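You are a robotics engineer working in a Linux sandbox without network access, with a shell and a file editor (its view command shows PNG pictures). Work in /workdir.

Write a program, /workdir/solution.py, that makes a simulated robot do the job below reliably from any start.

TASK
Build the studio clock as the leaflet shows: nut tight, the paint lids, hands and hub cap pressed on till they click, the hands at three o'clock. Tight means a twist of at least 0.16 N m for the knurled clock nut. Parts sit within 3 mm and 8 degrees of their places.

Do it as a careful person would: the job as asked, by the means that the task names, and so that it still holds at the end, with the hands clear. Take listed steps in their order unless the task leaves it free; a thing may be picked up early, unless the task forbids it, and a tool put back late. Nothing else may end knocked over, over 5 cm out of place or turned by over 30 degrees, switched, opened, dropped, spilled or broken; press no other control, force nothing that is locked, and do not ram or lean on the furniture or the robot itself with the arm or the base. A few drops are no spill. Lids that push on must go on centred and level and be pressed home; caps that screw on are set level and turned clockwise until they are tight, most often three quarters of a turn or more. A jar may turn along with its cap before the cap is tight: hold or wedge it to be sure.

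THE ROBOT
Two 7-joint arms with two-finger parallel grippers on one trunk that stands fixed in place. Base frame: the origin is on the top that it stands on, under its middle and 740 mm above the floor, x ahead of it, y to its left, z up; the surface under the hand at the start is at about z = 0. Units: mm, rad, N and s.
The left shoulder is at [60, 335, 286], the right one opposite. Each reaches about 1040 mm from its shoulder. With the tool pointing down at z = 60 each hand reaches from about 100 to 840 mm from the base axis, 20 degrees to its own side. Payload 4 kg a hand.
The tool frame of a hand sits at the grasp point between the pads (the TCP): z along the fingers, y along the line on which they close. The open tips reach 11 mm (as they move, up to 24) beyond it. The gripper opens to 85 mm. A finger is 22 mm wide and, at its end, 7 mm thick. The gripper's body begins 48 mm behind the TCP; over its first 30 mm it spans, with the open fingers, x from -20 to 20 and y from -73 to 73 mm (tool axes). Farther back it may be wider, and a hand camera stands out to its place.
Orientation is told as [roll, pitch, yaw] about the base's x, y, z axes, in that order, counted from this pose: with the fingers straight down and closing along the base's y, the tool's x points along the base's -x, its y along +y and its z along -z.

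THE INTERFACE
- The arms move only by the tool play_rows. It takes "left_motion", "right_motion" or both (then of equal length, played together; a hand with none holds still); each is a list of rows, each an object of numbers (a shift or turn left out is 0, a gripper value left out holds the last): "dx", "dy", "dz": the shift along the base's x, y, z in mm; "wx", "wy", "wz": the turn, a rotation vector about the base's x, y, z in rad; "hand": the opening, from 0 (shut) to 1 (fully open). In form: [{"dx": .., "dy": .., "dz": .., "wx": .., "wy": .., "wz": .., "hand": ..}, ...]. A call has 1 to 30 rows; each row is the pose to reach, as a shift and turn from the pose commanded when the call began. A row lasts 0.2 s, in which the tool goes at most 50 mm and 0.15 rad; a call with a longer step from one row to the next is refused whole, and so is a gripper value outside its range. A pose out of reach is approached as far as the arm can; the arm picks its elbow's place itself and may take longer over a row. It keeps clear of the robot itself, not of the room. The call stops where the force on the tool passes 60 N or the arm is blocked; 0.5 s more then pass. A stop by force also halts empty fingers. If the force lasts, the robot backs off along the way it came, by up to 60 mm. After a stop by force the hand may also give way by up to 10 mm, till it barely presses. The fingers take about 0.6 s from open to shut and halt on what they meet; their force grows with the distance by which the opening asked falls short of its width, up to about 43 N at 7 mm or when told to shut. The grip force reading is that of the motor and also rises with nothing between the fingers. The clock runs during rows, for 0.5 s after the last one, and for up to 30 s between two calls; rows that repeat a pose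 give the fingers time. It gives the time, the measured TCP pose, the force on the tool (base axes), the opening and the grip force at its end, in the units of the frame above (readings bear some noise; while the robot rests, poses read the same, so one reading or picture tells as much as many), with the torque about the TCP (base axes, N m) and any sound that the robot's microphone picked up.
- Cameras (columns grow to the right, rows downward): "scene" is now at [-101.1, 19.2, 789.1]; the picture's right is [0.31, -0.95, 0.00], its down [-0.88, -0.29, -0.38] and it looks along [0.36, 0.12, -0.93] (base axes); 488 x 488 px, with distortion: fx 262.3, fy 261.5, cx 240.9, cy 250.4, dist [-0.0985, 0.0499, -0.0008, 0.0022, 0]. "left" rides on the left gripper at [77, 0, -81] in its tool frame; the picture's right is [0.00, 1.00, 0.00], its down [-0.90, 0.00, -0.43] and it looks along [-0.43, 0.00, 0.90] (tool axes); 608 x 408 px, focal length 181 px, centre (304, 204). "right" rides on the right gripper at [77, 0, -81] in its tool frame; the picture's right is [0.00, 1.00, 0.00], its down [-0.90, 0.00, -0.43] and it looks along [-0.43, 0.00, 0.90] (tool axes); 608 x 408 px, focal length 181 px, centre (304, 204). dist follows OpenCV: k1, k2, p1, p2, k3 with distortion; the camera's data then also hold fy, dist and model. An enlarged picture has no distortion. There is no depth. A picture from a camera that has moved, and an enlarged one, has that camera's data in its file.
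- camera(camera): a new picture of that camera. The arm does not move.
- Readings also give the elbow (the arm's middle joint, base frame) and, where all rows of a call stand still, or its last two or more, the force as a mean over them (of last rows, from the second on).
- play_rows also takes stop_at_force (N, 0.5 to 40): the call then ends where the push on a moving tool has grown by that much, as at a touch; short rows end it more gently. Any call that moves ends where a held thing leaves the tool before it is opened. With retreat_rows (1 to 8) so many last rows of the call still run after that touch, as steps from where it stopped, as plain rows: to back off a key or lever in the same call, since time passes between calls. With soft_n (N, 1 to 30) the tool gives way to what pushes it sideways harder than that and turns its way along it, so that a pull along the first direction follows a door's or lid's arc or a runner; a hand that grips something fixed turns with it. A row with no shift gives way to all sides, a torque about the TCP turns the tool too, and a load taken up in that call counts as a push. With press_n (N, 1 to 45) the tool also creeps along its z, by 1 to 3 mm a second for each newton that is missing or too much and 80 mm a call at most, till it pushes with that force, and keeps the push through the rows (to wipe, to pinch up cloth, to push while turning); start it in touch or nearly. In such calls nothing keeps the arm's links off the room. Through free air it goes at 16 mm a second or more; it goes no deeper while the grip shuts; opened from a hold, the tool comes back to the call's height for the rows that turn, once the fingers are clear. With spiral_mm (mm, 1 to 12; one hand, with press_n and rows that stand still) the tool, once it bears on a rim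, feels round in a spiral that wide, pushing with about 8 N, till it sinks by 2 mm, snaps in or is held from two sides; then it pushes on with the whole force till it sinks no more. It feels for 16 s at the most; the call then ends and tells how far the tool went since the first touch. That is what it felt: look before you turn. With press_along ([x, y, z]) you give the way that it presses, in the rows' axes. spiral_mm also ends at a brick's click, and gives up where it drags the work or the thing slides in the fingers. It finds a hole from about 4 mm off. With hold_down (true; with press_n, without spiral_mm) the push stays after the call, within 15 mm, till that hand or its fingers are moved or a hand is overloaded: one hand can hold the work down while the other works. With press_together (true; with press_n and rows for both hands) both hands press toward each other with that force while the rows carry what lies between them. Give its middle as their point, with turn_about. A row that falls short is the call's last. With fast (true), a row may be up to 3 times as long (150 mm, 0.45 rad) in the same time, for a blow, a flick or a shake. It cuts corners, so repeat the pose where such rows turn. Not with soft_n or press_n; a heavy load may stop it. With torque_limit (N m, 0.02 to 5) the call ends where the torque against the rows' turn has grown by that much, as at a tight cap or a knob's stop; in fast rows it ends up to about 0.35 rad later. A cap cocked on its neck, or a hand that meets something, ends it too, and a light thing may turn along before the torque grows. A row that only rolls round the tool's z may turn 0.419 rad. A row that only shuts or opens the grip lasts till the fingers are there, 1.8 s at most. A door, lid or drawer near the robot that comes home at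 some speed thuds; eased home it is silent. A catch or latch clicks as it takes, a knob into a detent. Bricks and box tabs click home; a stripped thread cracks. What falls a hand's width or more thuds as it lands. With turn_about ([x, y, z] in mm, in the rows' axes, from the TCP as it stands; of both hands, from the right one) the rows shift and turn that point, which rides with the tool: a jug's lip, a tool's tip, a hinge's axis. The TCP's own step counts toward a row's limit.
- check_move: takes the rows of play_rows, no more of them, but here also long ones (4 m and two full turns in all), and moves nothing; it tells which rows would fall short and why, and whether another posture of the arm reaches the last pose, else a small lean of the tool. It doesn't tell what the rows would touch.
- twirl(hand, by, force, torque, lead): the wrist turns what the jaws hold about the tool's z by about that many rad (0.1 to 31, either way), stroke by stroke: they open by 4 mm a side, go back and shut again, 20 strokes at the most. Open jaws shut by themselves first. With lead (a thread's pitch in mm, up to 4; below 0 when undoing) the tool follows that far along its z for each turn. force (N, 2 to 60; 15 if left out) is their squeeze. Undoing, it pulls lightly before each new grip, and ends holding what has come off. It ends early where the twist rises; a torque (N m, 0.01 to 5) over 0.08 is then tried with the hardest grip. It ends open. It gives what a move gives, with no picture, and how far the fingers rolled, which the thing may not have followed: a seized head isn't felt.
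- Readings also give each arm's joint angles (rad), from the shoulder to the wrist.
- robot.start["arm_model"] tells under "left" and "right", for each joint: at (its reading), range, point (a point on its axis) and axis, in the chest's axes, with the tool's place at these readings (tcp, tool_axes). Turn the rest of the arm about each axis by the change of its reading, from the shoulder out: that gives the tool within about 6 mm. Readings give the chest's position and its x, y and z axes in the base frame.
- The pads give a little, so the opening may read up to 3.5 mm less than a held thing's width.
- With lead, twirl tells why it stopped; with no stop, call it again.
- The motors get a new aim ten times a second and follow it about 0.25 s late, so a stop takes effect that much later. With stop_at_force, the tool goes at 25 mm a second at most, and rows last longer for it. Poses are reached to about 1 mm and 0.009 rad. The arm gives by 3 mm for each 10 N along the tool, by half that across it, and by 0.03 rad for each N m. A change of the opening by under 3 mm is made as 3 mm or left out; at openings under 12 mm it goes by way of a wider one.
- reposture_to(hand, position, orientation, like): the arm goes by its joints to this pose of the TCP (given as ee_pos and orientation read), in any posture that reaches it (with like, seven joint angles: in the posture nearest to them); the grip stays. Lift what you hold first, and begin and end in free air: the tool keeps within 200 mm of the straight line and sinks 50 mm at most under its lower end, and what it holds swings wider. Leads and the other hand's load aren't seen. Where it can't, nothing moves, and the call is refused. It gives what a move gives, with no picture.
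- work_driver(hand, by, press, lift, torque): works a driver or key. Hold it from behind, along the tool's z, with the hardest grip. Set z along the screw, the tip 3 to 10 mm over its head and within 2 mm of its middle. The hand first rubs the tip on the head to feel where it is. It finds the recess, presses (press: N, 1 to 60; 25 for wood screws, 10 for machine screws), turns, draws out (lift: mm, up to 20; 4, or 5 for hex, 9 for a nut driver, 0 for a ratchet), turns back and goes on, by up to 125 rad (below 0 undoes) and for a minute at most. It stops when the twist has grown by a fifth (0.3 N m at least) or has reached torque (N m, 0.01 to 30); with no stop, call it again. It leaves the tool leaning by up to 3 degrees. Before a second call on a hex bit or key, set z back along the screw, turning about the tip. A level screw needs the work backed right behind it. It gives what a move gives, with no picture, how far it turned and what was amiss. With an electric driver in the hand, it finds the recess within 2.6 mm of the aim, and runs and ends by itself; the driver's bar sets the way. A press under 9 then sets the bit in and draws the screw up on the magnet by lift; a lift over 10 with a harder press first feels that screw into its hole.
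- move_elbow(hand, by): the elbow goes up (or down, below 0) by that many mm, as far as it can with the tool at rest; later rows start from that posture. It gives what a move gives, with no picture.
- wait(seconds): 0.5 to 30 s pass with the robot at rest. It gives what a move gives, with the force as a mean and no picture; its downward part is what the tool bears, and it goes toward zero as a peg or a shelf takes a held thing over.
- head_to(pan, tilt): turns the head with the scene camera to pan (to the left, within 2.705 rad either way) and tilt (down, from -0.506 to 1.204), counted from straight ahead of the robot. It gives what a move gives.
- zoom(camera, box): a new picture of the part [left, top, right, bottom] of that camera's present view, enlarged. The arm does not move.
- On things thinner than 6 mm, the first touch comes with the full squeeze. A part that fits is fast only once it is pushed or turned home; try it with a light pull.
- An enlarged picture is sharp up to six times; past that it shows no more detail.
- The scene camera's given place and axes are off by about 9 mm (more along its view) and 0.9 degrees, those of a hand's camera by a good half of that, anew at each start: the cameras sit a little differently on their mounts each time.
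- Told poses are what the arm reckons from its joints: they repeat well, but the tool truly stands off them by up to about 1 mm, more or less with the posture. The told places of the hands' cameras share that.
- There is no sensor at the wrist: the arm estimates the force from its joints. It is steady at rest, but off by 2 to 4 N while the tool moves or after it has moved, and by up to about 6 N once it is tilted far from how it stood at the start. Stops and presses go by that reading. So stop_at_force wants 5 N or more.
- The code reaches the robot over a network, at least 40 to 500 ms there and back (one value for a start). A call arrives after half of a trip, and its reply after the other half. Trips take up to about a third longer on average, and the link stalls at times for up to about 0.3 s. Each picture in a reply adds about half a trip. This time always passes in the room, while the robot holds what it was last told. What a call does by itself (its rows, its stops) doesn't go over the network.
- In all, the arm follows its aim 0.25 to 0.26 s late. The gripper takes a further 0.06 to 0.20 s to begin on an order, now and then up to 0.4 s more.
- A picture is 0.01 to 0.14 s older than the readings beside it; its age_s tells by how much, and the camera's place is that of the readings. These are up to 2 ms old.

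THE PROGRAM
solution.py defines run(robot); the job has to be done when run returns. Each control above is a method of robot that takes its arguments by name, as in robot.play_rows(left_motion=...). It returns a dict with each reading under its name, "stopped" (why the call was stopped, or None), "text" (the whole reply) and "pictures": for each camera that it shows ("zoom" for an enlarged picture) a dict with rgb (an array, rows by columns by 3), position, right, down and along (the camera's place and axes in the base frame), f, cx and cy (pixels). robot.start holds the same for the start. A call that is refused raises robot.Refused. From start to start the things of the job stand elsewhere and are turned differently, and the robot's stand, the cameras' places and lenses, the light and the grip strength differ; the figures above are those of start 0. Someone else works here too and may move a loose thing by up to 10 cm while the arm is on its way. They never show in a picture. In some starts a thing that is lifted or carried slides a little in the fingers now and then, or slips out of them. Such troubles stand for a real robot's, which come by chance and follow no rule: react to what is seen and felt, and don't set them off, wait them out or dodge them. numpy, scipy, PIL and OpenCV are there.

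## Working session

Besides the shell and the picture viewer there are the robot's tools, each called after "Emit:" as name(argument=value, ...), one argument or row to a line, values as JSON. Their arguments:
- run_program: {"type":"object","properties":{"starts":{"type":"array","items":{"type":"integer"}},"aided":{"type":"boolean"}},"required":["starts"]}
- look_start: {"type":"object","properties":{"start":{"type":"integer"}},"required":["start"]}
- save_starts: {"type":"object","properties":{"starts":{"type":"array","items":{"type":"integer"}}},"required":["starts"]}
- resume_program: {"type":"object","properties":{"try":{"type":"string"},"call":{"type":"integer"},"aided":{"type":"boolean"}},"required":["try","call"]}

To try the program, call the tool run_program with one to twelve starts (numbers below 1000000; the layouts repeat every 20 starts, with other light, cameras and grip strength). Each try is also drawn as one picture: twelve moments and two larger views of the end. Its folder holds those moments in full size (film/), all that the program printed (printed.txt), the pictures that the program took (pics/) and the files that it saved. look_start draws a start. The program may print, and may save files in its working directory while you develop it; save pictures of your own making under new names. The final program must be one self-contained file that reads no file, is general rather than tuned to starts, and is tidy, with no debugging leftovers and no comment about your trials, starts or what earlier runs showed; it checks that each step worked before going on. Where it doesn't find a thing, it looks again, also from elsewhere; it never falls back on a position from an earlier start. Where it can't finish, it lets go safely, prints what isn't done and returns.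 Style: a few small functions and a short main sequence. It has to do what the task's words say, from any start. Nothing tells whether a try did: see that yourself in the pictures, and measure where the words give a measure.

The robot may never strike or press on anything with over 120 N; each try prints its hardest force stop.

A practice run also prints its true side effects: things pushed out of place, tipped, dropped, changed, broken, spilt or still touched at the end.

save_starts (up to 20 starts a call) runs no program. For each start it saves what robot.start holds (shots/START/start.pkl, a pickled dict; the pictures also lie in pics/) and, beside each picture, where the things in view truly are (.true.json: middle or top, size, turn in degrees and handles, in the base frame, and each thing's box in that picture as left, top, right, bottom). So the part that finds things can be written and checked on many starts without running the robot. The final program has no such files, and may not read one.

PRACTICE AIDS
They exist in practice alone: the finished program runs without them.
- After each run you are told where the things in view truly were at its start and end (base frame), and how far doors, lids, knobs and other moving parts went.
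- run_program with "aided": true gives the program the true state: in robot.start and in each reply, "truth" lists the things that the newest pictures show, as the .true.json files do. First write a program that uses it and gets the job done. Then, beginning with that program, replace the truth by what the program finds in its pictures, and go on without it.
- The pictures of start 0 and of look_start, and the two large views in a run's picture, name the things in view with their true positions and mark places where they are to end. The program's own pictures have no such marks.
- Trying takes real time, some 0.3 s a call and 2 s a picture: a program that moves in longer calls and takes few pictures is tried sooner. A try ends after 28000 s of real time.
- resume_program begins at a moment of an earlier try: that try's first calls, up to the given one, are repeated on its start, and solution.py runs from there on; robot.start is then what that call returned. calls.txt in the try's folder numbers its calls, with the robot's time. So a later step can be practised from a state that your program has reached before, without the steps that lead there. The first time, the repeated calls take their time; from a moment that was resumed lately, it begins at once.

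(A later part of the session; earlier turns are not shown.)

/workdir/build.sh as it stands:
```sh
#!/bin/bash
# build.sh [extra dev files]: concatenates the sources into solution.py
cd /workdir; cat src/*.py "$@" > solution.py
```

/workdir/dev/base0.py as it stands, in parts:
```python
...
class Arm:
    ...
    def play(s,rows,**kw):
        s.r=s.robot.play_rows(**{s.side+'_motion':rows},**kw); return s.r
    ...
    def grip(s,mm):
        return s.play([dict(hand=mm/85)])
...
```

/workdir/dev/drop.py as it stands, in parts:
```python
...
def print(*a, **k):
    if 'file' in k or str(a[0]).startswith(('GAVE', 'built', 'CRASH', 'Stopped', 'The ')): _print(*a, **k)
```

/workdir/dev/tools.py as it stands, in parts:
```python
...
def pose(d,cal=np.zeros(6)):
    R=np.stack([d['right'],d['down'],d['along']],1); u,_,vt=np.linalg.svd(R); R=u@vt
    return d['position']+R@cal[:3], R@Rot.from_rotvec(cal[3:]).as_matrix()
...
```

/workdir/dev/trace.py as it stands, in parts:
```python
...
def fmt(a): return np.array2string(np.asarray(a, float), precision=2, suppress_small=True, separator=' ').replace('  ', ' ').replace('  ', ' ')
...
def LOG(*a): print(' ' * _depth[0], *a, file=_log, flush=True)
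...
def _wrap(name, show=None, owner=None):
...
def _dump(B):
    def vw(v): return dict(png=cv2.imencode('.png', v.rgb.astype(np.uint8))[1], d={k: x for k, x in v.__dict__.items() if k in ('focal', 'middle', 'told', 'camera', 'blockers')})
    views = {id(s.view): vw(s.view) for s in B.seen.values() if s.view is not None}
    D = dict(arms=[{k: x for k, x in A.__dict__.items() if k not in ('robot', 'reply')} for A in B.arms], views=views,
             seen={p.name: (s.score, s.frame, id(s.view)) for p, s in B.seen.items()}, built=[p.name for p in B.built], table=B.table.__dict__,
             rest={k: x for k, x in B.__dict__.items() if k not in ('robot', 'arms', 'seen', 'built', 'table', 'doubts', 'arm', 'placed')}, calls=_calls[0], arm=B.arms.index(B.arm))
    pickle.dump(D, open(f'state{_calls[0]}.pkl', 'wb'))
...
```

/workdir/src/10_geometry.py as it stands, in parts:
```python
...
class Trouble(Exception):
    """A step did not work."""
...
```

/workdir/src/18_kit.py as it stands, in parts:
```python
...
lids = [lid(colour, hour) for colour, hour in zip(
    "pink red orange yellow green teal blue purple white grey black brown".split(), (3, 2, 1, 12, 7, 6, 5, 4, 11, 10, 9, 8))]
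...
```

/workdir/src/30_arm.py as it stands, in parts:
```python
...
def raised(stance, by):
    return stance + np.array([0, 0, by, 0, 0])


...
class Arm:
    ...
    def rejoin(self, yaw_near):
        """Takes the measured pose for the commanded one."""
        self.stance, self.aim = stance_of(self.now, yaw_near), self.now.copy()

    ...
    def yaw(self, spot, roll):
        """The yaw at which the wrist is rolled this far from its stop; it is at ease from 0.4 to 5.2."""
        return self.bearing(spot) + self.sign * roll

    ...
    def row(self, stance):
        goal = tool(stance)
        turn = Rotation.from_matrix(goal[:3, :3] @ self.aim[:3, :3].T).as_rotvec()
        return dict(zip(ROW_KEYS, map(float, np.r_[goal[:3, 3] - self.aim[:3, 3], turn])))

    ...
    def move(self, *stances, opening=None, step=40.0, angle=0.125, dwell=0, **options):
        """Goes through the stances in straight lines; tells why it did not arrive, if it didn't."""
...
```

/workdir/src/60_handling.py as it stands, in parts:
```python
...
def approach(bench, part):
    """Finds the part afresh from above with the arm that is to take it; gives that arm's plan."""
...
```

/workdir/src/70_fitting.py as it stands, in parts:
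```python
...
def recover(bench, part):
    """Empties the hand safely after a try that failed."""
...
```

```bash
cd /workdir && cat > dev/g1.py <<'EOF'

# ======== how the gasket grip settles
def run(robot):
    A = min([Arm(robot, 'right'), Arm(robot, 'left')], key=lambda A: A.now[2, 3]); A.rejoin(A.yaw(A.now[:3, 3], 2.8)); low = A.stance.copy(); log = open('log.txt', 'w'); s = A.side
    def st(r): return f"{r[s + '_opening']:.1f}/{r[s + '_finger_force']:.0f}{'!' if r['stopped'] else ''}"
    ways = {'22': [[22]], '20.5': [[20.5]], '19': [[19]], 'steps22': [[31, 31, 28, 28, 25, 25, 25, 22, 22]], 'via25': [[29], [25], [21.5]]}
    print(s, low, A.opening, file=log)
    for rep in range(4):
        for name, calls in ways.items():
            out = [st(A.play([{'hand': o / 85} for o in c])) for c in calls] + ['|']
            out += [st(robot.wait(seconds=0.7)) for _ in range(3)]
            r = A.play([A.row(raised(low, 4))]); A.rejoin(low[3]); out += ['up', st(r)]
            for _ in range(2):
                r = A.play([A.row(raised(low, z)) for z in (4, 8, 4, 8, 4, 8, 4, 4)]); A.rejoin(low[3]); out += [st(r)]
            A.move(low, dwell=2); A.grip(41)
            print(name, *out, file=log, flush=True)
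EOF
./build.sh dev/g1.py; for d in 077_start125 077_start139 077_start130; do grep -E "take gasket" runs/$d/log.txt | head -1; done; sed -n 95,102p runs/077_start125/calls.txt | tr '\n' ';'; echo; sed -n 83,93p runs/077_start139/calls.txt | tr '\n' ';'
```

```text
   take gasket #95 t242
   take gasket #83 t217
   take gasket #84 t214
95 242.3 s check_move;96 244.8 s play_rows;97 248.3 s play_rows;98 248.5 s zoom;99 249.6 s play_rows;100 252.5 s play_rows;101 253.6 s play_rows;102 254.5 s play_rows;
83 218.0 s check_move;84 223.6 s play_rows;85 225.1 s play_rows;86 228.7 s play_rows;87 229.0 s zoom;88 230.1 s play_rows;89 233.1 s play_rows;90 234.3 s play_rows;91 235.1 s play_rows;92 236.4 s play_rows;93 237.8 s play_rows;
```

Emit:
resume_program(
  try="077_start125",
  call=100,
  aided=true,
)

```text
start 125: the program ran to its end; ended at 539 s after 188 calls; force stops 0; side effects: none; picture: runs/083_start125/film.png
truly, at the start (base frame, mm): clock back middle [297.0, 248.0, 15.0], turned -64.0 degrees; clock movement middle [496.0, -143.0, 31.0], turned 103.0 degrees; rubber gasket middle [226.0, 38.0, 17.0], turned -87.0 degrees; wooden palette middle [275.0, 524.0, 34.0], turned -7.0 degrees; brass washer middle [275.0, 41.0, 17.0], turned -87.0 degrees; knurled clock nut middle [337.0, 2.0, 13.0], turned -110.0 degrees; yellow paint lid middle [110.0, 11.0, 11.0], turned 61.0 degrees; orange paint lid middle [155.0, -96.0, 11.0], turned -77.0 degrees; red paint lid middle [253.0, -46.0, 11.0], turned 73.0 degrees; pink paint lid middle [368.0, -50.0, 11.0], turned -91.0 degrees; purple paint lid middle [375.0, -201.0, 11.0], turned 38.0 degrees; blue paint lid middle [370.0, -151.0, 11.0], turned 2.0 degrees; teal paint lid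 middle [303.0, -50.0, 11.0], turned -99.0 degrees; green paint lid middle [414.0, -52.0, 11.0], turned -93.0 degrees; brown paint lid middle [282.0, -178.0, 11.0], turned 65.0 degrees; black paint lid middle [485.0, -78.0, 11.0], turned -96.0 degrees
truly, at the end (base frame, mm): clock back middle [297.0, 248.0, 15.0], turned -64.0 degrees; clock movement middle [302.0, 250.0, 35.0], turned -64.0 degrees; rubber gasket middle [225.0, 39.0, 17.0], turned -87.0 degrees; wooden palette middle [275.0, 524.0, 34.0], turned -7.0 degrees; brass washer middle [275.0, 41.0, 17.0], turned -87.0 degrees; knurled clock nut middle [336.0, 2.0, 13.0], turned -110.0 degrees; yellow paint lid middle [110.0, 11.0, 11.0], turned 61.0 degrees; orange paint lid middle [155.0, -96.0, 11.0], turned -77.0 degrees; red paint lid middle [253.0, -46.0, 11.0], turned 73.0 degrees; pink paint lid middle [368.0, -50.0, 11.0], turned -91.0 degrees; purple paint lid middle [375.0, -201.0, 11.0], turned 38.0 degrees; blue paint lid middle [370.0, -151.0, 11.0], turned 2.0 degrees; teal paint lid middle [303.0, -50.0, 11.0], turned -99.0 degrees; green paint lid middle [414.0, -52.0, 11.0], turned -93.0 degrees; brown paint lid middle [282.0, -178.0, 11.0], turned 65.0 degrees; black paint lid middle [485.0, -78.0, 11.0], turned -96.0 degrees
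```

Emit:
resume_program(
  try="077_start139",
  call=89,
  aided=true,
)

```text
start 139: the program ran to its end; ended at 540 s after 188 calls; force stops 0; side effects: none; picture: runs/084_start139/film.png
truly, at the start (base frame, mm): clock back middle [267.0, 210.0, 15.0], turned 40.0 degrees; clock movement middle [431.0, -142.0, 31.0], turned -102.0 degrees; rubber gasket middle [153.0, -14.0, 17.0], turned -87.0 degrees; wooden palette middle [217.0, 524.0, 34.0], turned 5.0 degrees; knurled clock nut middle [250.0, -9.0, 13.0], turned -87.0 degrees; yellow paint lid middle [160.0, -101.0, 11.0], turned 69.0 degrees; orange paint lid middle [180.0, -261.0, 11.0], turned -130.0 degrees; red paint lid middle [303.0, -230.0, 11.0], turned 45.0 degrees; pink paint lid middle [304.0, -92.0, 11.0], turned -87.0 degrees; purple paint lid middle [330.0, -284.0, 11.0], turned 64.0 degrees; blue paint lid middle [173.0, -156.0, 11.0], turned -64.0 degrees; teal paint lid middle [260.0, -121.0, 11.0], turned -76.0 degrees; green paint lid middle [363.0, -97.0, 11.0], turned -93.0 degrees; brown paint lid middle [-29.0, -110.0, 11.0], turned 41.0 degrees; black paint lid middle [340.0, -163.0, 11.0], turned -97.0 degrees; grey paint lid middle [256.0, -336.0, 11.0], turned 151.0 degrees
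truly, at the end (base frame, mm): clock back middle [267.0, 210.0, 15.0], turned 40.0 degrees; clock movement middle [264.0, 215.0, 35.0], turned 40.0 degrees; rubber gasket middle [180.0, 14.0, 9.0], turned -12.0 degrees; wooden palette middle [217.0, 524.0, 34.0], turned 5.0 degrees; brass washer middle [203.0, -12.0, 17.0], turned -87.0 degrees; knurled clock nut middle [250.0, -9.0, 13.0], turned -87.0 degrees; yellow paint lid middle [160.0, -101.0, 11.0], turned 69.0 degrees; orange paint lid middle [180.0, -261.0, 11.0], turned -130.0 degrees; red paint lid middle [303.0, -230.0, 11.0], turned 45.0 degrees; pink paint lid middle [304.0, -92.0, 11.0], turned -87.0 degrees; purple paint lid middle [330.0, -284.0, 11.0], turned 64.0 degrees; blue paint lid middle [173.0, -156.0, 11.0], turned -64.0 degrees; teal paint lid middle [260.0, -121.0, 11.0], turned -76.0 degrees; green paint lid middle [363.0, -97.0, 11.0], turned -93.0 degrees; brown paint lid middle [-29.0, -110.0, 11.0], turned 41.0 degrees; black paint lid middle [340.0, -163.0, 11.0], turned -97.0 degrees
```

Emit:
resume_program(
  try="078_start155",
  call=90,
  aided=true,
)

```text
start 155: the program ran to its end; ended at 486 s after 188 calls; force stops 3, the hardest at 66 N; side effects: none; picture: runs/085_start155/film.png
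truly, at the start (base frame, mm): clock back middle [266.0, 281.0, 15.0], turned 168.0 degrees; clock movement middle [512.0, -130.0, 31.0], turned -149.0 degrees; rubber gasket middle [218.0, 58.0, 17.0], turned -92.0 degrees; wooden palette middle [306.0, 560.0, 34.0], turned 7.0 degrees; brass washer middle [268.0, 56.0, 17.0], turned -92.0 degrees; knurled clock nut middle [315.0, 55.0, 13.0], turned -92.0 degrees; yellow paint lid middle [152.0, -86.0, 11.0], turned -10.0 degrees; orange paint lid middle [359.0, -223.0, 11.0], turned 70.0 degrees; red paint lid middle [342.0, -173.0, 11.0], turned 68.0 degrees; pink paint lid middle [350.0, -66.0, 11.0], turned -85.0 degrees; purple paint lid middle [225.0, -279.0, 11.0], turned 23.0 degrees; blue paint lid middle [231.0, -45.0, 11.0], turned 50.0 degrees; teal paint lid middle [295.0, -37.0, 11.0], turned -97.0 degrees; green paint lid middle [431.0, -36.0, 11.0], turned -68.0 degrees; brown paint lid middle [279.0, -159.0, 11.0], turned -78.0 degrees; black paint lid middle [512.0, -43.0, 11.0], turned -114.0 degrees
truly, at the end (base frame, mm): clock back middle [266.0, 281.0, 15.0], turned 168.0 degrees; clock movement middle [264.0, 276.0, 35.0], turned 169.0 degrees; rubber gasket middle [221.0, 54.0, 16.0], turned -114.0 degrees; wooden palette middle [306.0, 560.0, 34.0], turned 7.0 degrees; brass washer middle [268.0, 58.0, 17.0], turned -92.0 degrees; knurled clock nut middle [315.0, 57.0, 13.0], turned -92.0 degrees; yellow paint lid middle [152.0, -86.0, 11.0], turned -10.0 degrees; orange paint lid middle [359.0, -223.0, 11.0], turned 70.0 degrees; red paint lid middle [342.0, -173.0, 11.0], turned 68.0 degrees; pink paint lid middle [350.0, -66.0, 11.0], turned -85.0 degrees; purple paint lid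 middle [225.0, -279.0, 11.0], turned 23.0 degrees; blue paint lid middle [231.0, -45.0, 11.0], turned 50.0 degrees; teal paint lid middle [295.0, -37.0, 11.0], turned -97.0 degrees; green paint lid middle [431.0, -36.0, 11.0], turned -68.0 degrees; brown paint lid middle [279.0, -159.0, 11.0], turned -78.0 degrees; grey paint lid middle [448.0, -249.0, 11.0], turned -139.0 degrees
```

```bash
cd /workdir && for d in runs/08[345]_*; do echo $d; sort -s -k1,1 $d/log.txt; done
```

```text
runs/083_start125
 2.00000000e-03] 41.1
19 21.1/7 | 21.5/7 21.5/7 21.5/7 up 21.5/7 21.5/7 21.5/7
19 21.1/8 | 21.1/8 21.1/7 21.1/8 up 21.1/8 21.1/8 21.1/8
19 21.1/8 | 21.1/8 21.1/7 21.1/8 up 21.1/8 21.1/7 21.1/8
19 21.5/8 | 21.5/8 21.5/7 21.5/7 up 21.1/7 21.1/7 21.1/7
20.5 22.6/5 | 22.6/5 22.6/5 22.6/5 up 22.6/4 22.6/5 22.6/5
20.5 21.8/5 | 21.8/5 21.8/6 21.8/5 up 21.8/6 21.8/5 21.8/5
20.5 22.6/5 | 22.6/5 22.6/5 22.6/5 up 22.6/5 22.6/5 22.6/5
20.5 22.6/6 | 22.6/5 22.6/5 22.6/5 up 22.6/4 22.6/5 22.6/5
22 25.5/10 | 26.6/14 26.6/14 26.6/14 up 26.6/14 26.6/14 26.6/14
22 21.8/6 | 21.8/6 21.8/6 21.8/6 up 21.8/7 21.8/7 21.8/6
22 23.3/4 | 23.3/4 23.3/4 23.3/4 up 23.3/4 23.3/4 23.3/4
22 23.3/4 | 23.3/4 23.3/4 23.3/4 up 23.3/3 23.3/4 23.3/4
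left [2.24752081e+02 4.01972176e+01 1.13780480e+01 5.80000000e-02
steps22 26.6/15 | 26.6/16 26.6/15 26.6/16 up 26.6/16 26.6/15 26.6/16
steps22 26.6/16 | 26.6/16 26.6/16 26.6/16 up 26.6/17 26.6/17 26.6/16
steps22 26.6/16 | 26.6/16 26.6/16 26.6/16 up 26.6/16 26.6/16 26.6/16
steps22 26.6/16 | 26.6/16 26.6/16 26.6/16 up 26.6/16 26.6/16 26.6/16
via25 28.9/0 25.2/1 22.9/5 | 22.9/4 22.9/5 22.9/5 up 22.9/5 22.9/4 22.9/4
via25 28.9/0 26.3/5 26.6/18 | 26.6/18 26.6/18 26.6/18 up 26.6/18 26.6/18 26.6/18
via25 28.9/0 26.3/5 26.6/18 | 26.6/18 26.6/19 26.6/18 up 26.6/18 26.6/18 26.6/18
via25 28.9/0 26.3/5 26.6/18 | 26.6/18 26.6/18 26.6/18 up 26.6/18 26.6/18 26.6/18
runs/084_start139
19 21.2/11 | 21.2/11 21.2/11 21.2/12 up 21.2/11 21.2/11 21.2/10
19 21.2/10 | 21.2/11 21.2/10 21.2/11 up 21.2/11 21.2/11 21.2/11
19 21.2/10 | 21.2/10 21.2/10 21.2/10 up 21.2/10 21.2/10 21.2/11
19 18.8/0 | 18.8/0 18.8/0 18.8/0 up 18.8/0 18.8/0 18.8/0
20.5 22.8/6 | 22.8/6 22.8/6 22.8/6 up 22.8/6 22.8/7 22.8/6
20.5 22.0/8 | 22.0/8 22.0/8 22.0/8 up 22.0/8 22.0/8 22.0/8
20.5 22.8/6 | 22.8/7 22.8/7 22.8/6 up 22.8/6 22.8/7 22.8/6
20.5 20.8/0 | 20.8/0 20.8/0 20.8/0 up 20.8/0 20.8/0 20.8/0
22 18.8/26 | 18.8/23 24.4/0 25.2/2 up 23.6/6! 22.8/6 22.8/6
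22 23.2/5 | 23.2/5 23.2/5 23.2/5 up 23.2/5 23.2/5 23.2/5
22 25.2/2! | 22.8/6 22.8/6 22.8/5 up 22.8/5 22.8/5 22.8/6
22 23.6/5 | 23.6/5 23.6/5 22.0/0 up 22.0/0! 22.0/0 22.0/0
right [152.90437537 -14.09589998   9.800192    -3.096        0.        ] 41.2
steps22 26.4/21 | 26.4/21 26.4/21 26.4/21 up 26.4/21 26.4/21 26.4/21
steps22 26.4/22 | 26.4/23 26.4/23 26.4/22 up 26.4/22 26.4/22 26.4/22
steps22 23.6/4 | 23.6/5 23.6/4 23.6/4 up 23.6/4 23.6/4 23.6/5
steps22 22.0/0 | 22.0/0 22.0/0 22.0/0 up 22.0/0 22.0/0 22.0/0
via25 28.4/0 26.4/6 26.4/22 | 26.4/22 26.4/22 26.4/22 up 26.4/22 26.4/22 26.4/22
via25 28.4/0 25.2/2 22.4/6! | 22.8/6 22.8/6 22.8/6 up 22.8/6 22.8/5 22.8/6
via25 29.2/0 25.2/0! 24.8/3! | 22.4/6 22.4/7 22.4/8 up 22.4/7 22.4/7 22.4/7
via25 28.8/0 24.8/0 22.0/0 | 22.0/0 22.0/0 22.0/0 up 22.0/0 22.0/0 22.0/0
runs/085_start155
 -2.00000400e-03] 41.2
19 19.7/0 | 19.7/0 19.7/0 19.7/0 up 25.5/0 18.0/6 18.3/6
19 19.1/0 | 19.1/0 19.1/0 19.1/0 up 19.7/2 20.0/3 20.0/4
19 18.8/0 | 18.8/0 18.8/0 18.8/0 up 18.8/0 18.8/0 18.8/0
19 18.8/0 | 18.8/0 18.8/0 18.8/0 up 18.8/0 18.8/0 18.8/0
20.5 20.9/0 | 20.9/0 20.9/0 20.9/0 up 20.0/2 20.0/3 20.0/3
20.5 20.9/0 | 20.9/0 20.9/0 20.9/0 up 20.9/0 20.9/0 21.2/1
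20.5 20.9/0 | 20.9/0 20.9/0 20.9/0 up 20.9/0 20.9/0 20.9/0
20.5 20.9/0 | 20.9/0 20.9/0 20.9/0 up 20.9/0 20.9/0 20.9/0
22 24.9/10! | 23.5/12 21.2/21 22.3/16 up 25.2/2! 22.0/0! 22.0/0
22 22.0/0 | 22.0/0 22.0/0 22.0/0 up 23.2/9 23.2/10 23.5/11
22 21.5/0 | 21.5/1 21.5/0 21.5/0 up 21.5/0 21.5/0 21.5/0
22 22.0/0 | 22.0/0 22.0/0 22.0/0 up 22.0/0 22.0/0 22.0/0
right [ 2.17550601e+02  5.63534413e+01  1.09780960e+01 -3.17118131e+00
steps22 22.0/0 | 22.0/0 22.0/0 22.0/0 up 22.0/1 22.0/0 22.3/1
steps22 22.0/0 | 22.0/0 22.0/0 22.0/0 up 24.1/9 23.5/3 25.2/12
steps22 22.0/0 | 22.0/0 22.0/0 22.0/1 up 22.0/0 22.0/0 22.0/0
steps22 22.0/0 | 22.0/0 22.0/0 22.0/0 up 22.0/0 22.0/0 22.0/0
via25 29.3/0 25.2/0 21.2/0 | 21.2/0 21.2/0 21.2/0 up 22.0/4 22.3/4 22.3/4
via25 29.6/0 25.5/0 21.5/0 | 21.5/0 21.5/0 21.5/0 up 21.5/0 21.5/0 21.5/0
via25 28.7/0 24.9/0 22.0/0 | 22.0/0 22.0/0 22.0/0 up 22.0/0 22.0/0 22.0/0
via25 28.7/0 24.9/0 22.0/0 | 22.0/0 22.0/0 22.0/0 up 22.0/0 22.0/0 22.0/0
```

View /workdir/runs/078_start156/film.png

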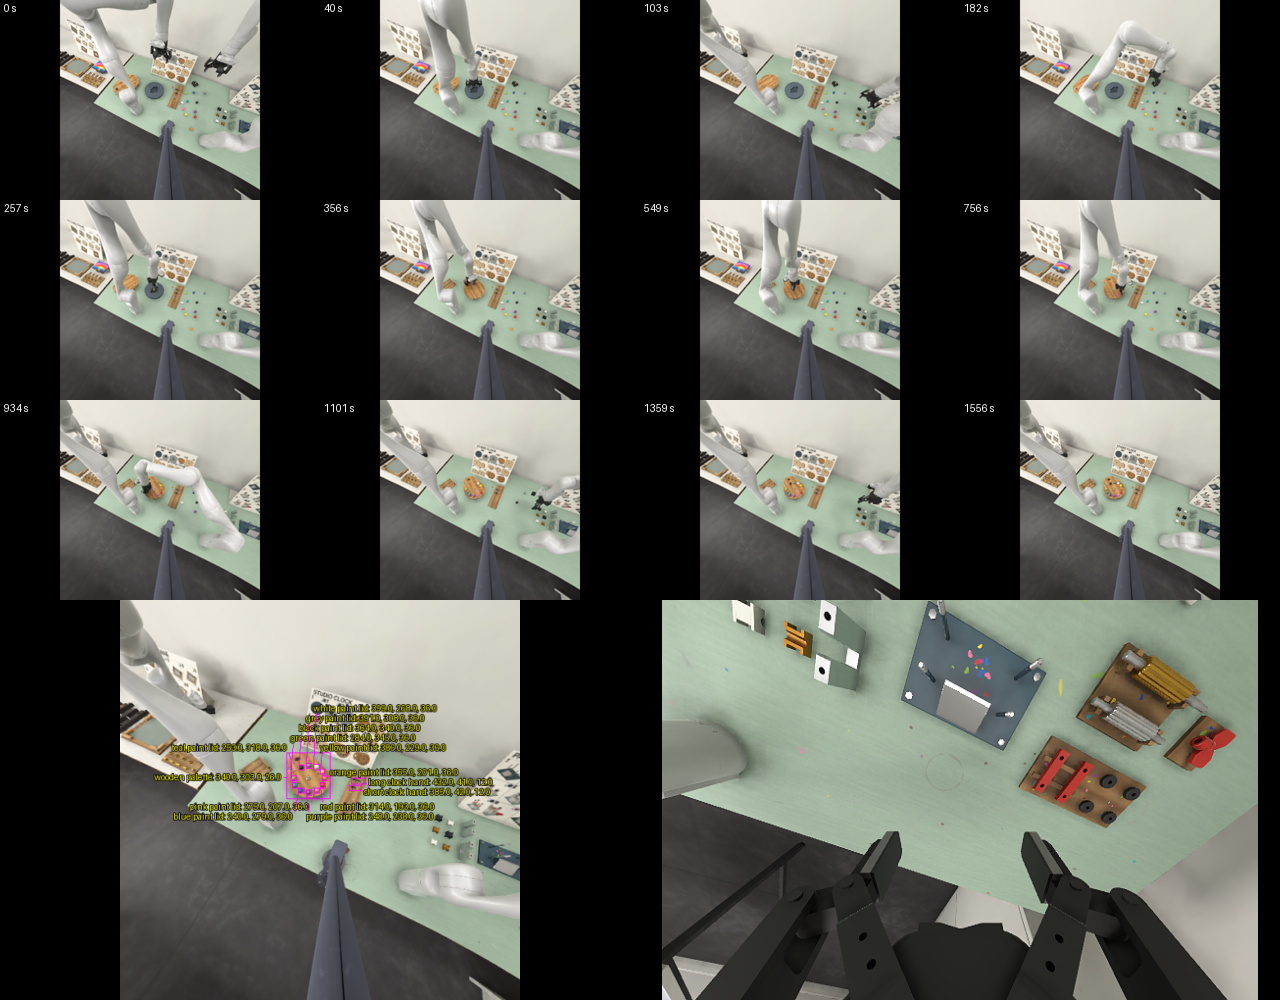

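```bash
cd /workdir
wc -l runs/078_start156/calls.txt; tail -150 runs/078_start156/calls.txt | awk '{printf "%s:%s:%s ", $1, $2, substr($4,1,4)}'; echo; ls -d runs/*_start16 runs/*_start36 runs/*_start56 runs/*_start76 runs/*_start116 runs/*_start136 2>/dev/null
```

```text
754 runs/078_start156/calls.txt
605:1222.9:chec 606:1223.3:chec 607:1223.7:chec 608:1224.0:chec 609:1224.3:chec 610:1229.6:play 611:1231.3:play 612:1235.2:repo 613:1239.9:repo 614:1241.0:play 615:1241.3:chec 616:1246.8:play 617:1247.8:play 618:1249.0:play 619:1250.2:play 620:1256.7:play 621:1263.0:repo 622:1267.7:repo 623:1268.8:play 624:1269.1:chec 625:1274.3:play 626:1278.3:play 627:1278.6:zoom 628:1280.7:chec 629:1281.0:chec 630:1281.3:chec 631:1281.6:chec 632:1281.9:chec 633:1282.4:chec 634:1282.8:chec 635:1283.1:chec 636:1283.4:chec 637:1288.8:play 638:1290.5:play 639:1294.2:repo 640:1299.0:repo 641:1300.0:play 642:1300.4:chec 643:1305.5:play 644:1306.5:play 645:1307.8:play 646:1308.8:play 647:1315.3:play 648:1321.6:repo 649:1326.3:repo 650:1327.6:play 651:1328.0:chec 652:1333.2:play 653:1338.5:play 654:1338.8:zoom 655:1340.9:chec 656:1341.3:chec 657:1341.6:chec 658:1342.0:chec 659:1342.3:chec 660:1342.7:chec 661:1343.0:chec 662:1343.4:chec 663:1348.6:play 664:1350.3:play 665:1353.8:repo 666:1358.6:repo 667:1359.6:play 668:1360.0:chec 669:1364.8:play 670:1365.9:play 671:1367.2:play 672:1368.2:play 673:1374.8:play 674:1381.1:repo 675:1385.8:repo 676:1386.9:play 677:1387.2:chec 678:1392.4:play 679:1396.5:play 680:1396.8:zoom 681:1398.8:chec 682:1399.2:chec 683:1399.5:chec 684:1399.9:chec 685:1400.2:chec 686:1400.6:chec 687:1401.0:chec 688:1401.3:chec 689:1406.5:play 690:1408.2:play 691:1412.0:repo 692:1416.7:repo 693:1417.7:play 694:1418.1:chec 695:1423.0:play 696:1424.0:play 697:1425.2:play 698:1426.2:play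 699:1432.7:play 700:1439.0:repo 701:1443.8:repo 702:1444.8:play 703:1445.1:chec 704:1450.4:play 705:1455.6:play 706:1456.0:zoom 707:1458.0:chec 708:1458.3:chec 709:1458.7:chec 710:1459.0:chec 711:1459.4:chec 712:1459.7:chec 713:1460.1:chec 714:1460.4:chec 715:1460.7:chec 716:1466.0:play 717:1467.6:play 718:1471.4:repo 719:1476.1:repo 720:1477.3:play 721:1477.7:chec 722:1482.6:play 723:1483.6:play 724:1485.0:play 725:1486.0:play 726:1492.6:play 727:1498.7:repo 728:1503.4:repo 729:1504.5:play 730:1504.9:chec 731:1510.1:play 732:1514.1:play 733:1514.5:zoom 734:1516.5:chec 735:1516.8:chec 736:1517.3:chec 737:1517.6:chec 738:1518.0:chec 739:1518.3:chec 740:1518.7:chec 741:1519.0:chec 742:1519.4:chec 743:1524.6:play 744:1526.2:play 745:1529.8:repo 746:1534.5:repo 747:1535.6:play 748:1535.9:chec 749:1540.9:play 750:1541.9:play 751:1543.3:play 752:1544.3:play 753:1549.4:play 754:1555.8:repo 
runs/033_start16
runs/047_start56
runs/059_start76
runs/063_start116
runs/064_start116
runs/068_start136
```

```bash
cd /workdir && cat > dev/b1.py <<'EOF'

# ======== only the approach to the brown lid
def mount(B, part):
    _dump(B)
    B.clock = pose(319, 274, 0, np.radians(-123))
    for _ in range(2):
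        try: approach(B, lids[-1]); print('approached'); break
        except Trouble as e: print(e); recover(B, lids[-1])
    raise Trouble('enough')
_wrap('travel', lambda a, r: f'{a[0].side} {fmt(a[1])}', Arm)
_tr = Arm.travel
def _travel(self, goal, **k): LOG('travel to', self.side, fmt(goal)); return _tr(self, goal, **k)
Arm.travel = _travel
EOF
./build.sh dev/trace.py dev/b1.py
```

```text
(no output)
```

Emit:
run_program(
  starts=[156],
  aided=true,
)

```text
start 156: the program ran to its end; ended at 276 s after 106 calls; force stops 0; side effects: none; picture: runs/086_start156/film.png
truly, at the start (base frame, mm): clock back middle [320.0, 275.0, 15.0], turned 160.0 degrees; clock movement middle [594.0, -90.0, 31.0], turned -40.0 degrees; rubber gasket middle [240.0, 40.0, 17.0], turned -90.0 degrees; wooden palette middle [247.0, 574.0, 34.0], turned -22.0 degrees; brass washer middle [290.0, 40.0, 17.0], turned -90.0 degrees; knurled clock nut middle [336.0, 51.0, 13.0], turned -37.0 degrees; yellow paint lid middle [210.0, -108.0, 11.0], turned -91.0 degrees; orange paint lid middle [105.0, -195.0, 11.0], turned 42.0 degrees; red paint lid middle [226.0, -195.0, 11.0], turned -119.0 degrees; pink paint lid middle [256.0, -65.0, 11.0], turned -102.0 degrees; purple paint lid middle [277.0, -182.0, 11.0], turned 168.0 degrees; blue paint lid middle [476.0, -111.0, 11.0], turned -98.0 degrees; teal paint lid middle [351.0, -80.0, 11.0], turned -93.0 degrees; green paint lid middle [434.0, -35.0, 11.0], turned -109.0 degrees; black paint lid middle [378.0, -171.0, 11.0], turned 119.0 degrees; grey paint lid middle [523.0, -222.0, 11.0], turned 111.0 degrees
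truly, at the end (base frame, mm): clock back middle [320.0, 275.0, 15.0], turned 160.0 degrees; clock movement middle [594.0, -90.0, 31.0], turned -40.0 degrees; rubber gasket middle [240.0, 40.0, 17.0], turned -90.0 degrees; wooden palette middle [247.0, 574.0, 34.0], turned -22.0 degrees; brass washer middle [290.0, 40.0, 17.0], turned -90.0 degrees; knurled clock nut middle [336.0, 51.0, 13.0], turned -37.0 degrees; yellow paint lid middle [210.0, -108.0, 11.0], turned -91.0 degrees; orange paint lid middle [105.0, -195.0, 11.0], turned 42.0 degrees; red paint lid middle [226.0, -195.0, 11.0], turned -119.0 degrees; pink paint lid middle [256.0, -65.0, 11.0], turned -102.0 degrees; purple paint lid middle [277.0, -182.0, 11.0], turned 168.0 degrees; blue paint lid middle [476.0, -111.0, 11.0], turned -98.0 degrees; teal paint lid middle [351.0, -80.0, 11.0], turned -93.0 degrees; green paint lid middle [434.0, -35.0, 11.0], turned -109.0 degrees; brown paint lid middle [71.0, -37.0, 11.0], turned -134.0 degrees; black paint lid middle [378.0, -171.0, 11.0], turned 119.0 degrees
#77 right arm was stopped: fell short
the right arm was stopped: fell short
#103 right arm was stopped: fell short
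the right arm was stopped: fell short
Stopped: enough. Not fitted: movement, gasket, palette, washer, nut, pink lid, red lid, orange lid, yellow lid, green lid, teal lid, blue lid, purple lid, white lid, grey lid, black lid, brown lid, hour hand, minute hand, hub cap
built 0 cpu 50
```

```bash
cd /workdir && awk '/^ *survey [a-z]/{f=1} f' runs/086_start156/log.txt | cut -c1-330 | head -50
```

```text
 survey washer 1.00[289. 39.] palette 1.00[281. 559.] nut 0.96[335. 50.] gasket 0.96[239. 39.] minute 0.92[431. 61.] movement 0.95[589. -94.] black 0.92[ 377. -171.] green 0.83[433. -35.] purple 0.87[ 277. -182.] blue 0.84[ 475. -111.] teal 0.82[350. -81.] hour 0.74[384. 54.] white 0.76[308. -36.] grey 0.82[ 522. -221.] pink 0.7
  swing right [ 212.19 -726.46]
  swing left [380. 335.]
 choose 4.6 left [ 69.96 -36.5 9.27 2.09 -0.32] [323.02 353.95 33.2 2.83 -0.32] final True 
 travel to left [ 110.05 -105.94 90.  -1.05 0. ]
 travel left [ 110.05 -105.94 90.  -1.05 0. ]
 refind True 0.93 [ 70.65 -36.04 0.04 0.  0. ]
  reaches NO left hand would fall short: row 8, 9, 10, 11, 12, 13, 14, 15, 16, 17, 18, 19, 20 (row 8: joint 6, 7 at its end (1 is at the shoulder); short by 5.0 mm and 1.937 rad; another posture of the arm reaches the last pose)
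  reaches NO left hand would fall short: row 13, 14, 15, 16, 17, 18, 19, 20 (row 13: joint 6, 7 at its end (1 is at the shoulder); short by 18.0 mm and 1.693 rad; another posture of the arm reaches the last pose)
  reaches NO left hand would fall short: row 8, 9, 10, 11, 12, 13, 14, 15, 16, 17, 18, 19, 20 (row 8: joint 6, 7 at its end (1 is at the shoulder); short by 4.0 mm and 1.658 rad; another posture of the arm reaches the last pose)
  reaches NO left hand would fall short: row 8, 9, 10, 11, 12, 13 (row 8: joint 6, 7 at its end (1 is at the shoulder); short by 5.0 mm and 1.937 rad; another posture of the arm reaches the last pose)
  reaches NO left hand would fall short: row 8, 9, 10, 11, 12, 13, 14, 15, 16, 17, 18, 19, 20 (row 8: joint 6, 7 at its end (1 is at the shoulder); short by 4.0 mm and 1.623 rad; another posture of the arm reaches the last pose)
  reaches NO left hand would fall short: row 9, 10, 11, 17, 18, 19, 20 (row 9: the arm would meet the robot's body; short by 8.0 mm and 0.0 rad; another posture of the arm reaches the last pose)
  reaches NO left hand would fall short: row 8, 9, 10, 11, 12, 13, 14, 15, 16, 17, 18, 19, 20 (row 8: joint 6, 7 at its end (1 is at the shoulder); short by 4.0 mm and 1.588 rad; another posture of the arm reaches the last pose)
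  reaches NO left hand would fall short: row 13, 14, 15, 16, 17, 18, 19, 20 (row 13: joint 6, 7 at its end (1 is at the shoulder); short by 17.0 mm and 1.658 rad; another posture of the arm reaches the last pose)
   travel to left [380. 335. 150. 1. 0.]
   travel left [380. 335. 150. 1. 0.]
  swing left [212.19 726.46]
  swing right [ 380. -335.]
 choose 6.0 right [ 70.52 -35.92 9.04 -3.93 -0.32] [323.36 353.93 33.2 0.21 -0.32] final True 
 travel to right [ 22.35 -23.1 90. -3.4 0. ]
  move fell short [ 44.42 -22.81 90.55 -3.41 0.01] F[-1.5 -0.1 -1.1] o85.1 right hand out of reach, approached as far as the arm can: row 20 (row 20: the arm would meet the robot's body; short by 22.0 mm and 0.0 rad) q[ 1.31 0.35 -0.39 2.22 0.24 0.61 -2.15]
  move fell short [ 45.05 -23.21 90.48 -3.41 0. ] F[-1.8 -0.1 -1.1] o85.1 right hand out of reach, approached as far as the arm can: row 1 (row 1: the arm would meet the robot's body; short by 22.0 mm and 0.0 rad) q[ 1.3 0.35 -0.4 2.22 0.24 0.61 -2.14]
  !! TROUBLE the right arm was stopped: fell short
 recover brown lid #77 t206
   travel to right [ 380. -335. 150.  -3.41 0. ]
   travel right [ 380. -335. 150.  -3.41 0. ]
  swing right [ 212.19 -726.46]
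  swing left [380. 335.]
 choose 4.5 left [ 70.56 -35.89 9.04 2.09 -0.32] [323.02 353.95 33.2 2.83 -0.32] final True 
 travel to left [ 110.65 -105.33 90.  -1.05 0. ]
 travel left [ 110.65 -105.33 90.  -1.05 0. ]
 refind True 0.92 [ 70.7 -36.4 0.6 0. 0. ]
  reaches NO left hand would fall short: row 13, 14, 15, 16, 17, 18, 19, 20 (row 13: joint 6, 7 at its end (1 is at the shoulder); short by 18.0 mm and 1.728 rad; another posture of the arm reaches the last pose)
  reaches NO left hand would fall short: row 13, 14, 15, 16, 17, 18, 19, 20 (row 13: joint 6, 7 at its end (1 is at the shoulder); short by 18.0 mm and 1.693 rad; another posture of the arm reaches the last pose)
  reaches NO left hand would fall short: row 8, 9, 10, 11, 12, 13, 14, 15, 16, 17, 18, 19, 20 (row 8: joint 6, 7 at its end (1 is at the shoulder); short by 4.0 mm and 1.658 rad; another posture of the arm reaches the last pose)
  reaches NO left hand would fall short: row 12, 13 (row 12: joint 6, 7 at its end (1 is at the shoulder); short by 15.0 mm and 1.326 rad; another posture of the arm reaches the last pose)
  reaches NO left hand would fall short: row 8, 9, 10, 11, 12, 13, 14, 15, 16, 17, 18, 19, 20 (row 8: joint 6, 7 at its end (1 is at the shoulder); short by 4.0 mm and 1.623 rad; another posture of the arm reaches the last pose)
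  reaches NO left hand would fall short: row 9, 10, 11, 17, 18, 19, 20 (row 9: the arm would meet the robot's body; short by 9.0 mm and 0.0 rad; another posture of the arm reaches the last pose)
  reaches NO left hand would fall short: row 8, 9, 10, 11, 12, 13, 14, 15, 16, 17, 18, 19, 20 (row 8: joint 6, 7 at its end (1 is at the shoulder); short by 4.0 mm and 1.588 rad; another posture of the arm reaches the last pose)
  reaches NO left hand would fall short: row 13, 14, 15, 16, 17, 18, 19, 20 (row 13: joint 6, 7 at its end (1 is at the shoulder); short by 17.0 mm and 1.658 rad; another posture of the arm reaches the last pose)
   travel to left [380. 335. 150. 1. 0.]
   travel left [380. 335. 150. 1. 0.]
  swing left [212.19 726.46]
  swing right [ 380. -335.]
 choose 6.1 right [ 70.58 -36.27 9.6 -3.93 -0.32] [323.36 353.93 33.2 0.21 -0.32] final True 
 travel to right [ 22.41 -23.45 90. -3.4 0. ]
  move fell short [ 43.69 -23.92 89.65 -3.41 0.01] F[-2.7 -0.8 -1.3] o85.1 right hand out of reach, approached as far as the arm can: row 20 (row 20: the arm would meet the robot's body; short by 22.0 mm and 0.0 rad) q[ 1.39 0.34 -0.3 2.22 0.18 0.6 -2.08]
  move fell short [ 44.63 -23.68 89.38 -3.41 0. ] F[-2.7 -0.8 -1.3] o85.1 right hand out of reach, approached as far as the arm can: row 1 (row 1: the arm would meet the robot's body; short by 21.0 mm and 0.0 rad) q[ 1.38 0.35 -0.3 2.22 0.18 0.6 -2.07]
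  !! TROUBLE the right arm was stopped: fell short
```

```bash
cd /workdir && grep -c "reaches NO" runs/077_*/log.txt | tr '\n' ' '; cat tmp/ed.py; grep -n "reaches\|limber" src/*.py dev/trace.py | cut -c1-170
```

```text
runs/077_start125/log.txt:3 runs/077_start128/log.txt:0 runs/077_start130/log.txt:4 runs/077_start131/log.txt:0 runs/077_start134/log.txt:1 runs/077_start137/log.txt:1 runs/077_start139/log.txt:0 runs/077_start140/log.txt:0 runs/077_start143/log.txt:3 runs/077_start147/log.txt:0 runs/077_start149/log.txt:0 runs/077_start153/log.txt:7 def sub(p,a,b,n=1):
    p=p if '/' in p else __import__('glob').glob(f'/workdir/src/{p}*')[0]
    s=open(p).read(); assert s.count(a)>=1,(p,a); open(p,'w').write(s.replace(a,b) if n==0 else s.replace(a,b,n))

def between(p,a,b,new):
    p=p if '/' in p else __import__('glob').glob(f'/workdir/src/{p}*')[0]; s=open(p).read(); i=s.index(a); j=s.index(b,i) if b else len(s)
    open(p,'w').write(s[:i]+new+s[j:])
src/20_vision.py:148:def adjust(views, shape, place, slack, reaches=(5, 3, 2.5)):
src/20_vision.py:162:    for reach in reaches:
src/30_arm.py:142:    def reaches(self, *stances):
src/30_arm.py:207:    def limber(self):
src/40_bench.py:57:        self.use(arm).limber()
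src/40_bench.py:199:        self.use(arm).limber()
src/50_planning.py:141:        arm.limber()
src/50_planning.py:142:        if arm.reaches(*arm.route(arm.stance, plan.pick), plan.pick, *arm.route(plan.pick, plan.put), plan.put):
src/50_planning.py:153:        raise Trouble(f"no arm reaches the {part.name}")
src/60_handling.py:43:        off_centre = reaches[0] - length(stance[:2] - middle)
src/60_handling.py:47:    middle, reaches = xy(bench.seen[part].frame), (20, 0) if part is palette else (80, 50, 20)
src/60_handling.py:49:    stances = [stance_at(middle + reach * direction(yaw), CARRY, yaw) for yaw in yaws for reach in reaches]
src/70_fitting.py:49:    bench.use(arm).limber()
src/70_fitting.py:199:        arm.limber()
src/70_fitting.py:246:    bench.use(arm).limber()
dev/trace.py:55:_wrap('reaches', lambda a, r: '' if r else 'NO ' + _last[0]['text'][:300], Arm); _wrap('swing', lambda a, r: f'{a[0].side} {fmt(a[1])}', Arm)
```

```bash
cd /workdir && grep -h -B1 -A1 "reaches NO" runs/077_start{125,130,153}/log.txt | sed -E 's/^ *//; s/hand would fall short: row [0-9, ]+//; s/; another posture.*//' | cut -c1-150 | head -40; grep -h "TROUBLE" runs/077_*/log.txt runs/068_*/log.txt | sed -E 's/^ *//; s/row [0-9]+//' | cut -c1-110 | sort | uniq -c | sort -rn
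```

```text
swing right [ 380. -335.]
reaches NO right (row 18: joint 7 at its end (1 is at the shoulder); short by 2.0 mm and 0.157 rad
swing right [ 212.19 -726.46]
--
refind True 0.67 [ 500.61 -141.19 0. 103.33 0. ]
reaches NO left (row 11: joint 6, 7 at its end (1 is at the shoulder); short by 7.0 mm and 0.593 rad
choose 0.5 left [ 500.61 -141.19 0.  3.37 0. ] [297.63 248.18 4.  0.48 0. ] final True 
--
refind True 0.73 [109.81 11.91 1.24 0.  0. ]
reaches NO left (row 8: joint 6, 7 at its end (1 is at the shoulder); short by 1.0 mm and 0.576 rad
swing left [212.19 726.46]
--
swing right [ 380. -335.]
reaches NO right (row 18: joint 7 at its end (1 is at the shoulder); short by 2.0 mm and 0.297 rad
reaches NO right (row 18: joint 7 at its end (1 is at the shoulder); short by 2.0 mm and 0.227 rad
reaches NO right (row 18: joint 7 at its end (1 is at the shoulder); short by 3.0 mm and 0.419 rad
swing right [ 212.19 -726.46]
--
swing right [ 380. -335.]
reaches NO right (row 18: joint 7 at its end (1 is at the shoulder); short by 3.0 mm and 0.297 rad
swing right [ 212.19 -726.46]
--
bring teal lid #425 t885
reaches NO left (row 6: joint 6, 7 at its end (1 is at the shoulder); short by 9.0 mm and 0.122 rad
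choose 2.8 left [191.89 361.66 9.17 3.4 -0.32] [301. 578.98 33.07 3.61 -0.32] final True 
--
refind True 0.89 [205.78 269.1 0.  0.  0. ]
reaches NO left (row 10: joint 6, 7 at its end (1 is at the shoulder); short by 25.0 mm and 2.042 rad
reaches NO left (row 18: joint 6, 7 at its end (1 is at the shoulder); short by 31.0 mm and 2.583 rad
reaches NO left (row 17: joint 6, 7 at its end (1 is at the shoulder); short by 29.0 mm and 2.513 rad
reaches NO left (row 17: joint 6, 7 at its end (1 is at the shoulder); short by 24.0 mm and 1.955 rad
reaches NO left (row 10: joint 6, 7 at its end (1 is at the shoulder); short by 25.0 mm and 2.077 rad
reaches NO left (row 17: joint 6, 7 at its end (1 is at the shoulder); short by 22.0 mm and 1.937 rad
swing left [212.19 726.46]
      8 !! TROUBLE the right arm was stopped: stopped in  (right hand): the held thing left the tool; the commanded po
      5 !! TROUBLE the hub cap is not where it was
      4 !! TROUBLE the gasket is not where it was
      3 !! TROUBLE the right arm was stopped: fell short
      3 !! TROUBLE the orange lid is not where it was
      2 !! TROUBLE the gasket is not between the fingers
      1 !! TROUBLE the yellow lid is not where it was
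      1 !! TROUBLE the teal lid is not where it was
      1 !! TROUBLE the teal lid does not go home
      1 !! TROUBLE the red lid is not where it was
      1 !! TROUBLE the pink lid is not where it was
      1 !! TROUBLE the pink lid is not between the fingers
      1 !! TROUBLE the palette does not go in
      1 !! TROUBLE the orange lid is not between the fingers
      1 !! TROUBLE the left arm was stopped: stopped in  (left hand): the held thing left the tool; the commanded pose
      1 !! TROUBLE the left arm was stopped: fell short
      1 !! TROUBLE the gasket is nowhere to be seen
      1 !! TROUBLE the gasket has slipped in the fingers
```

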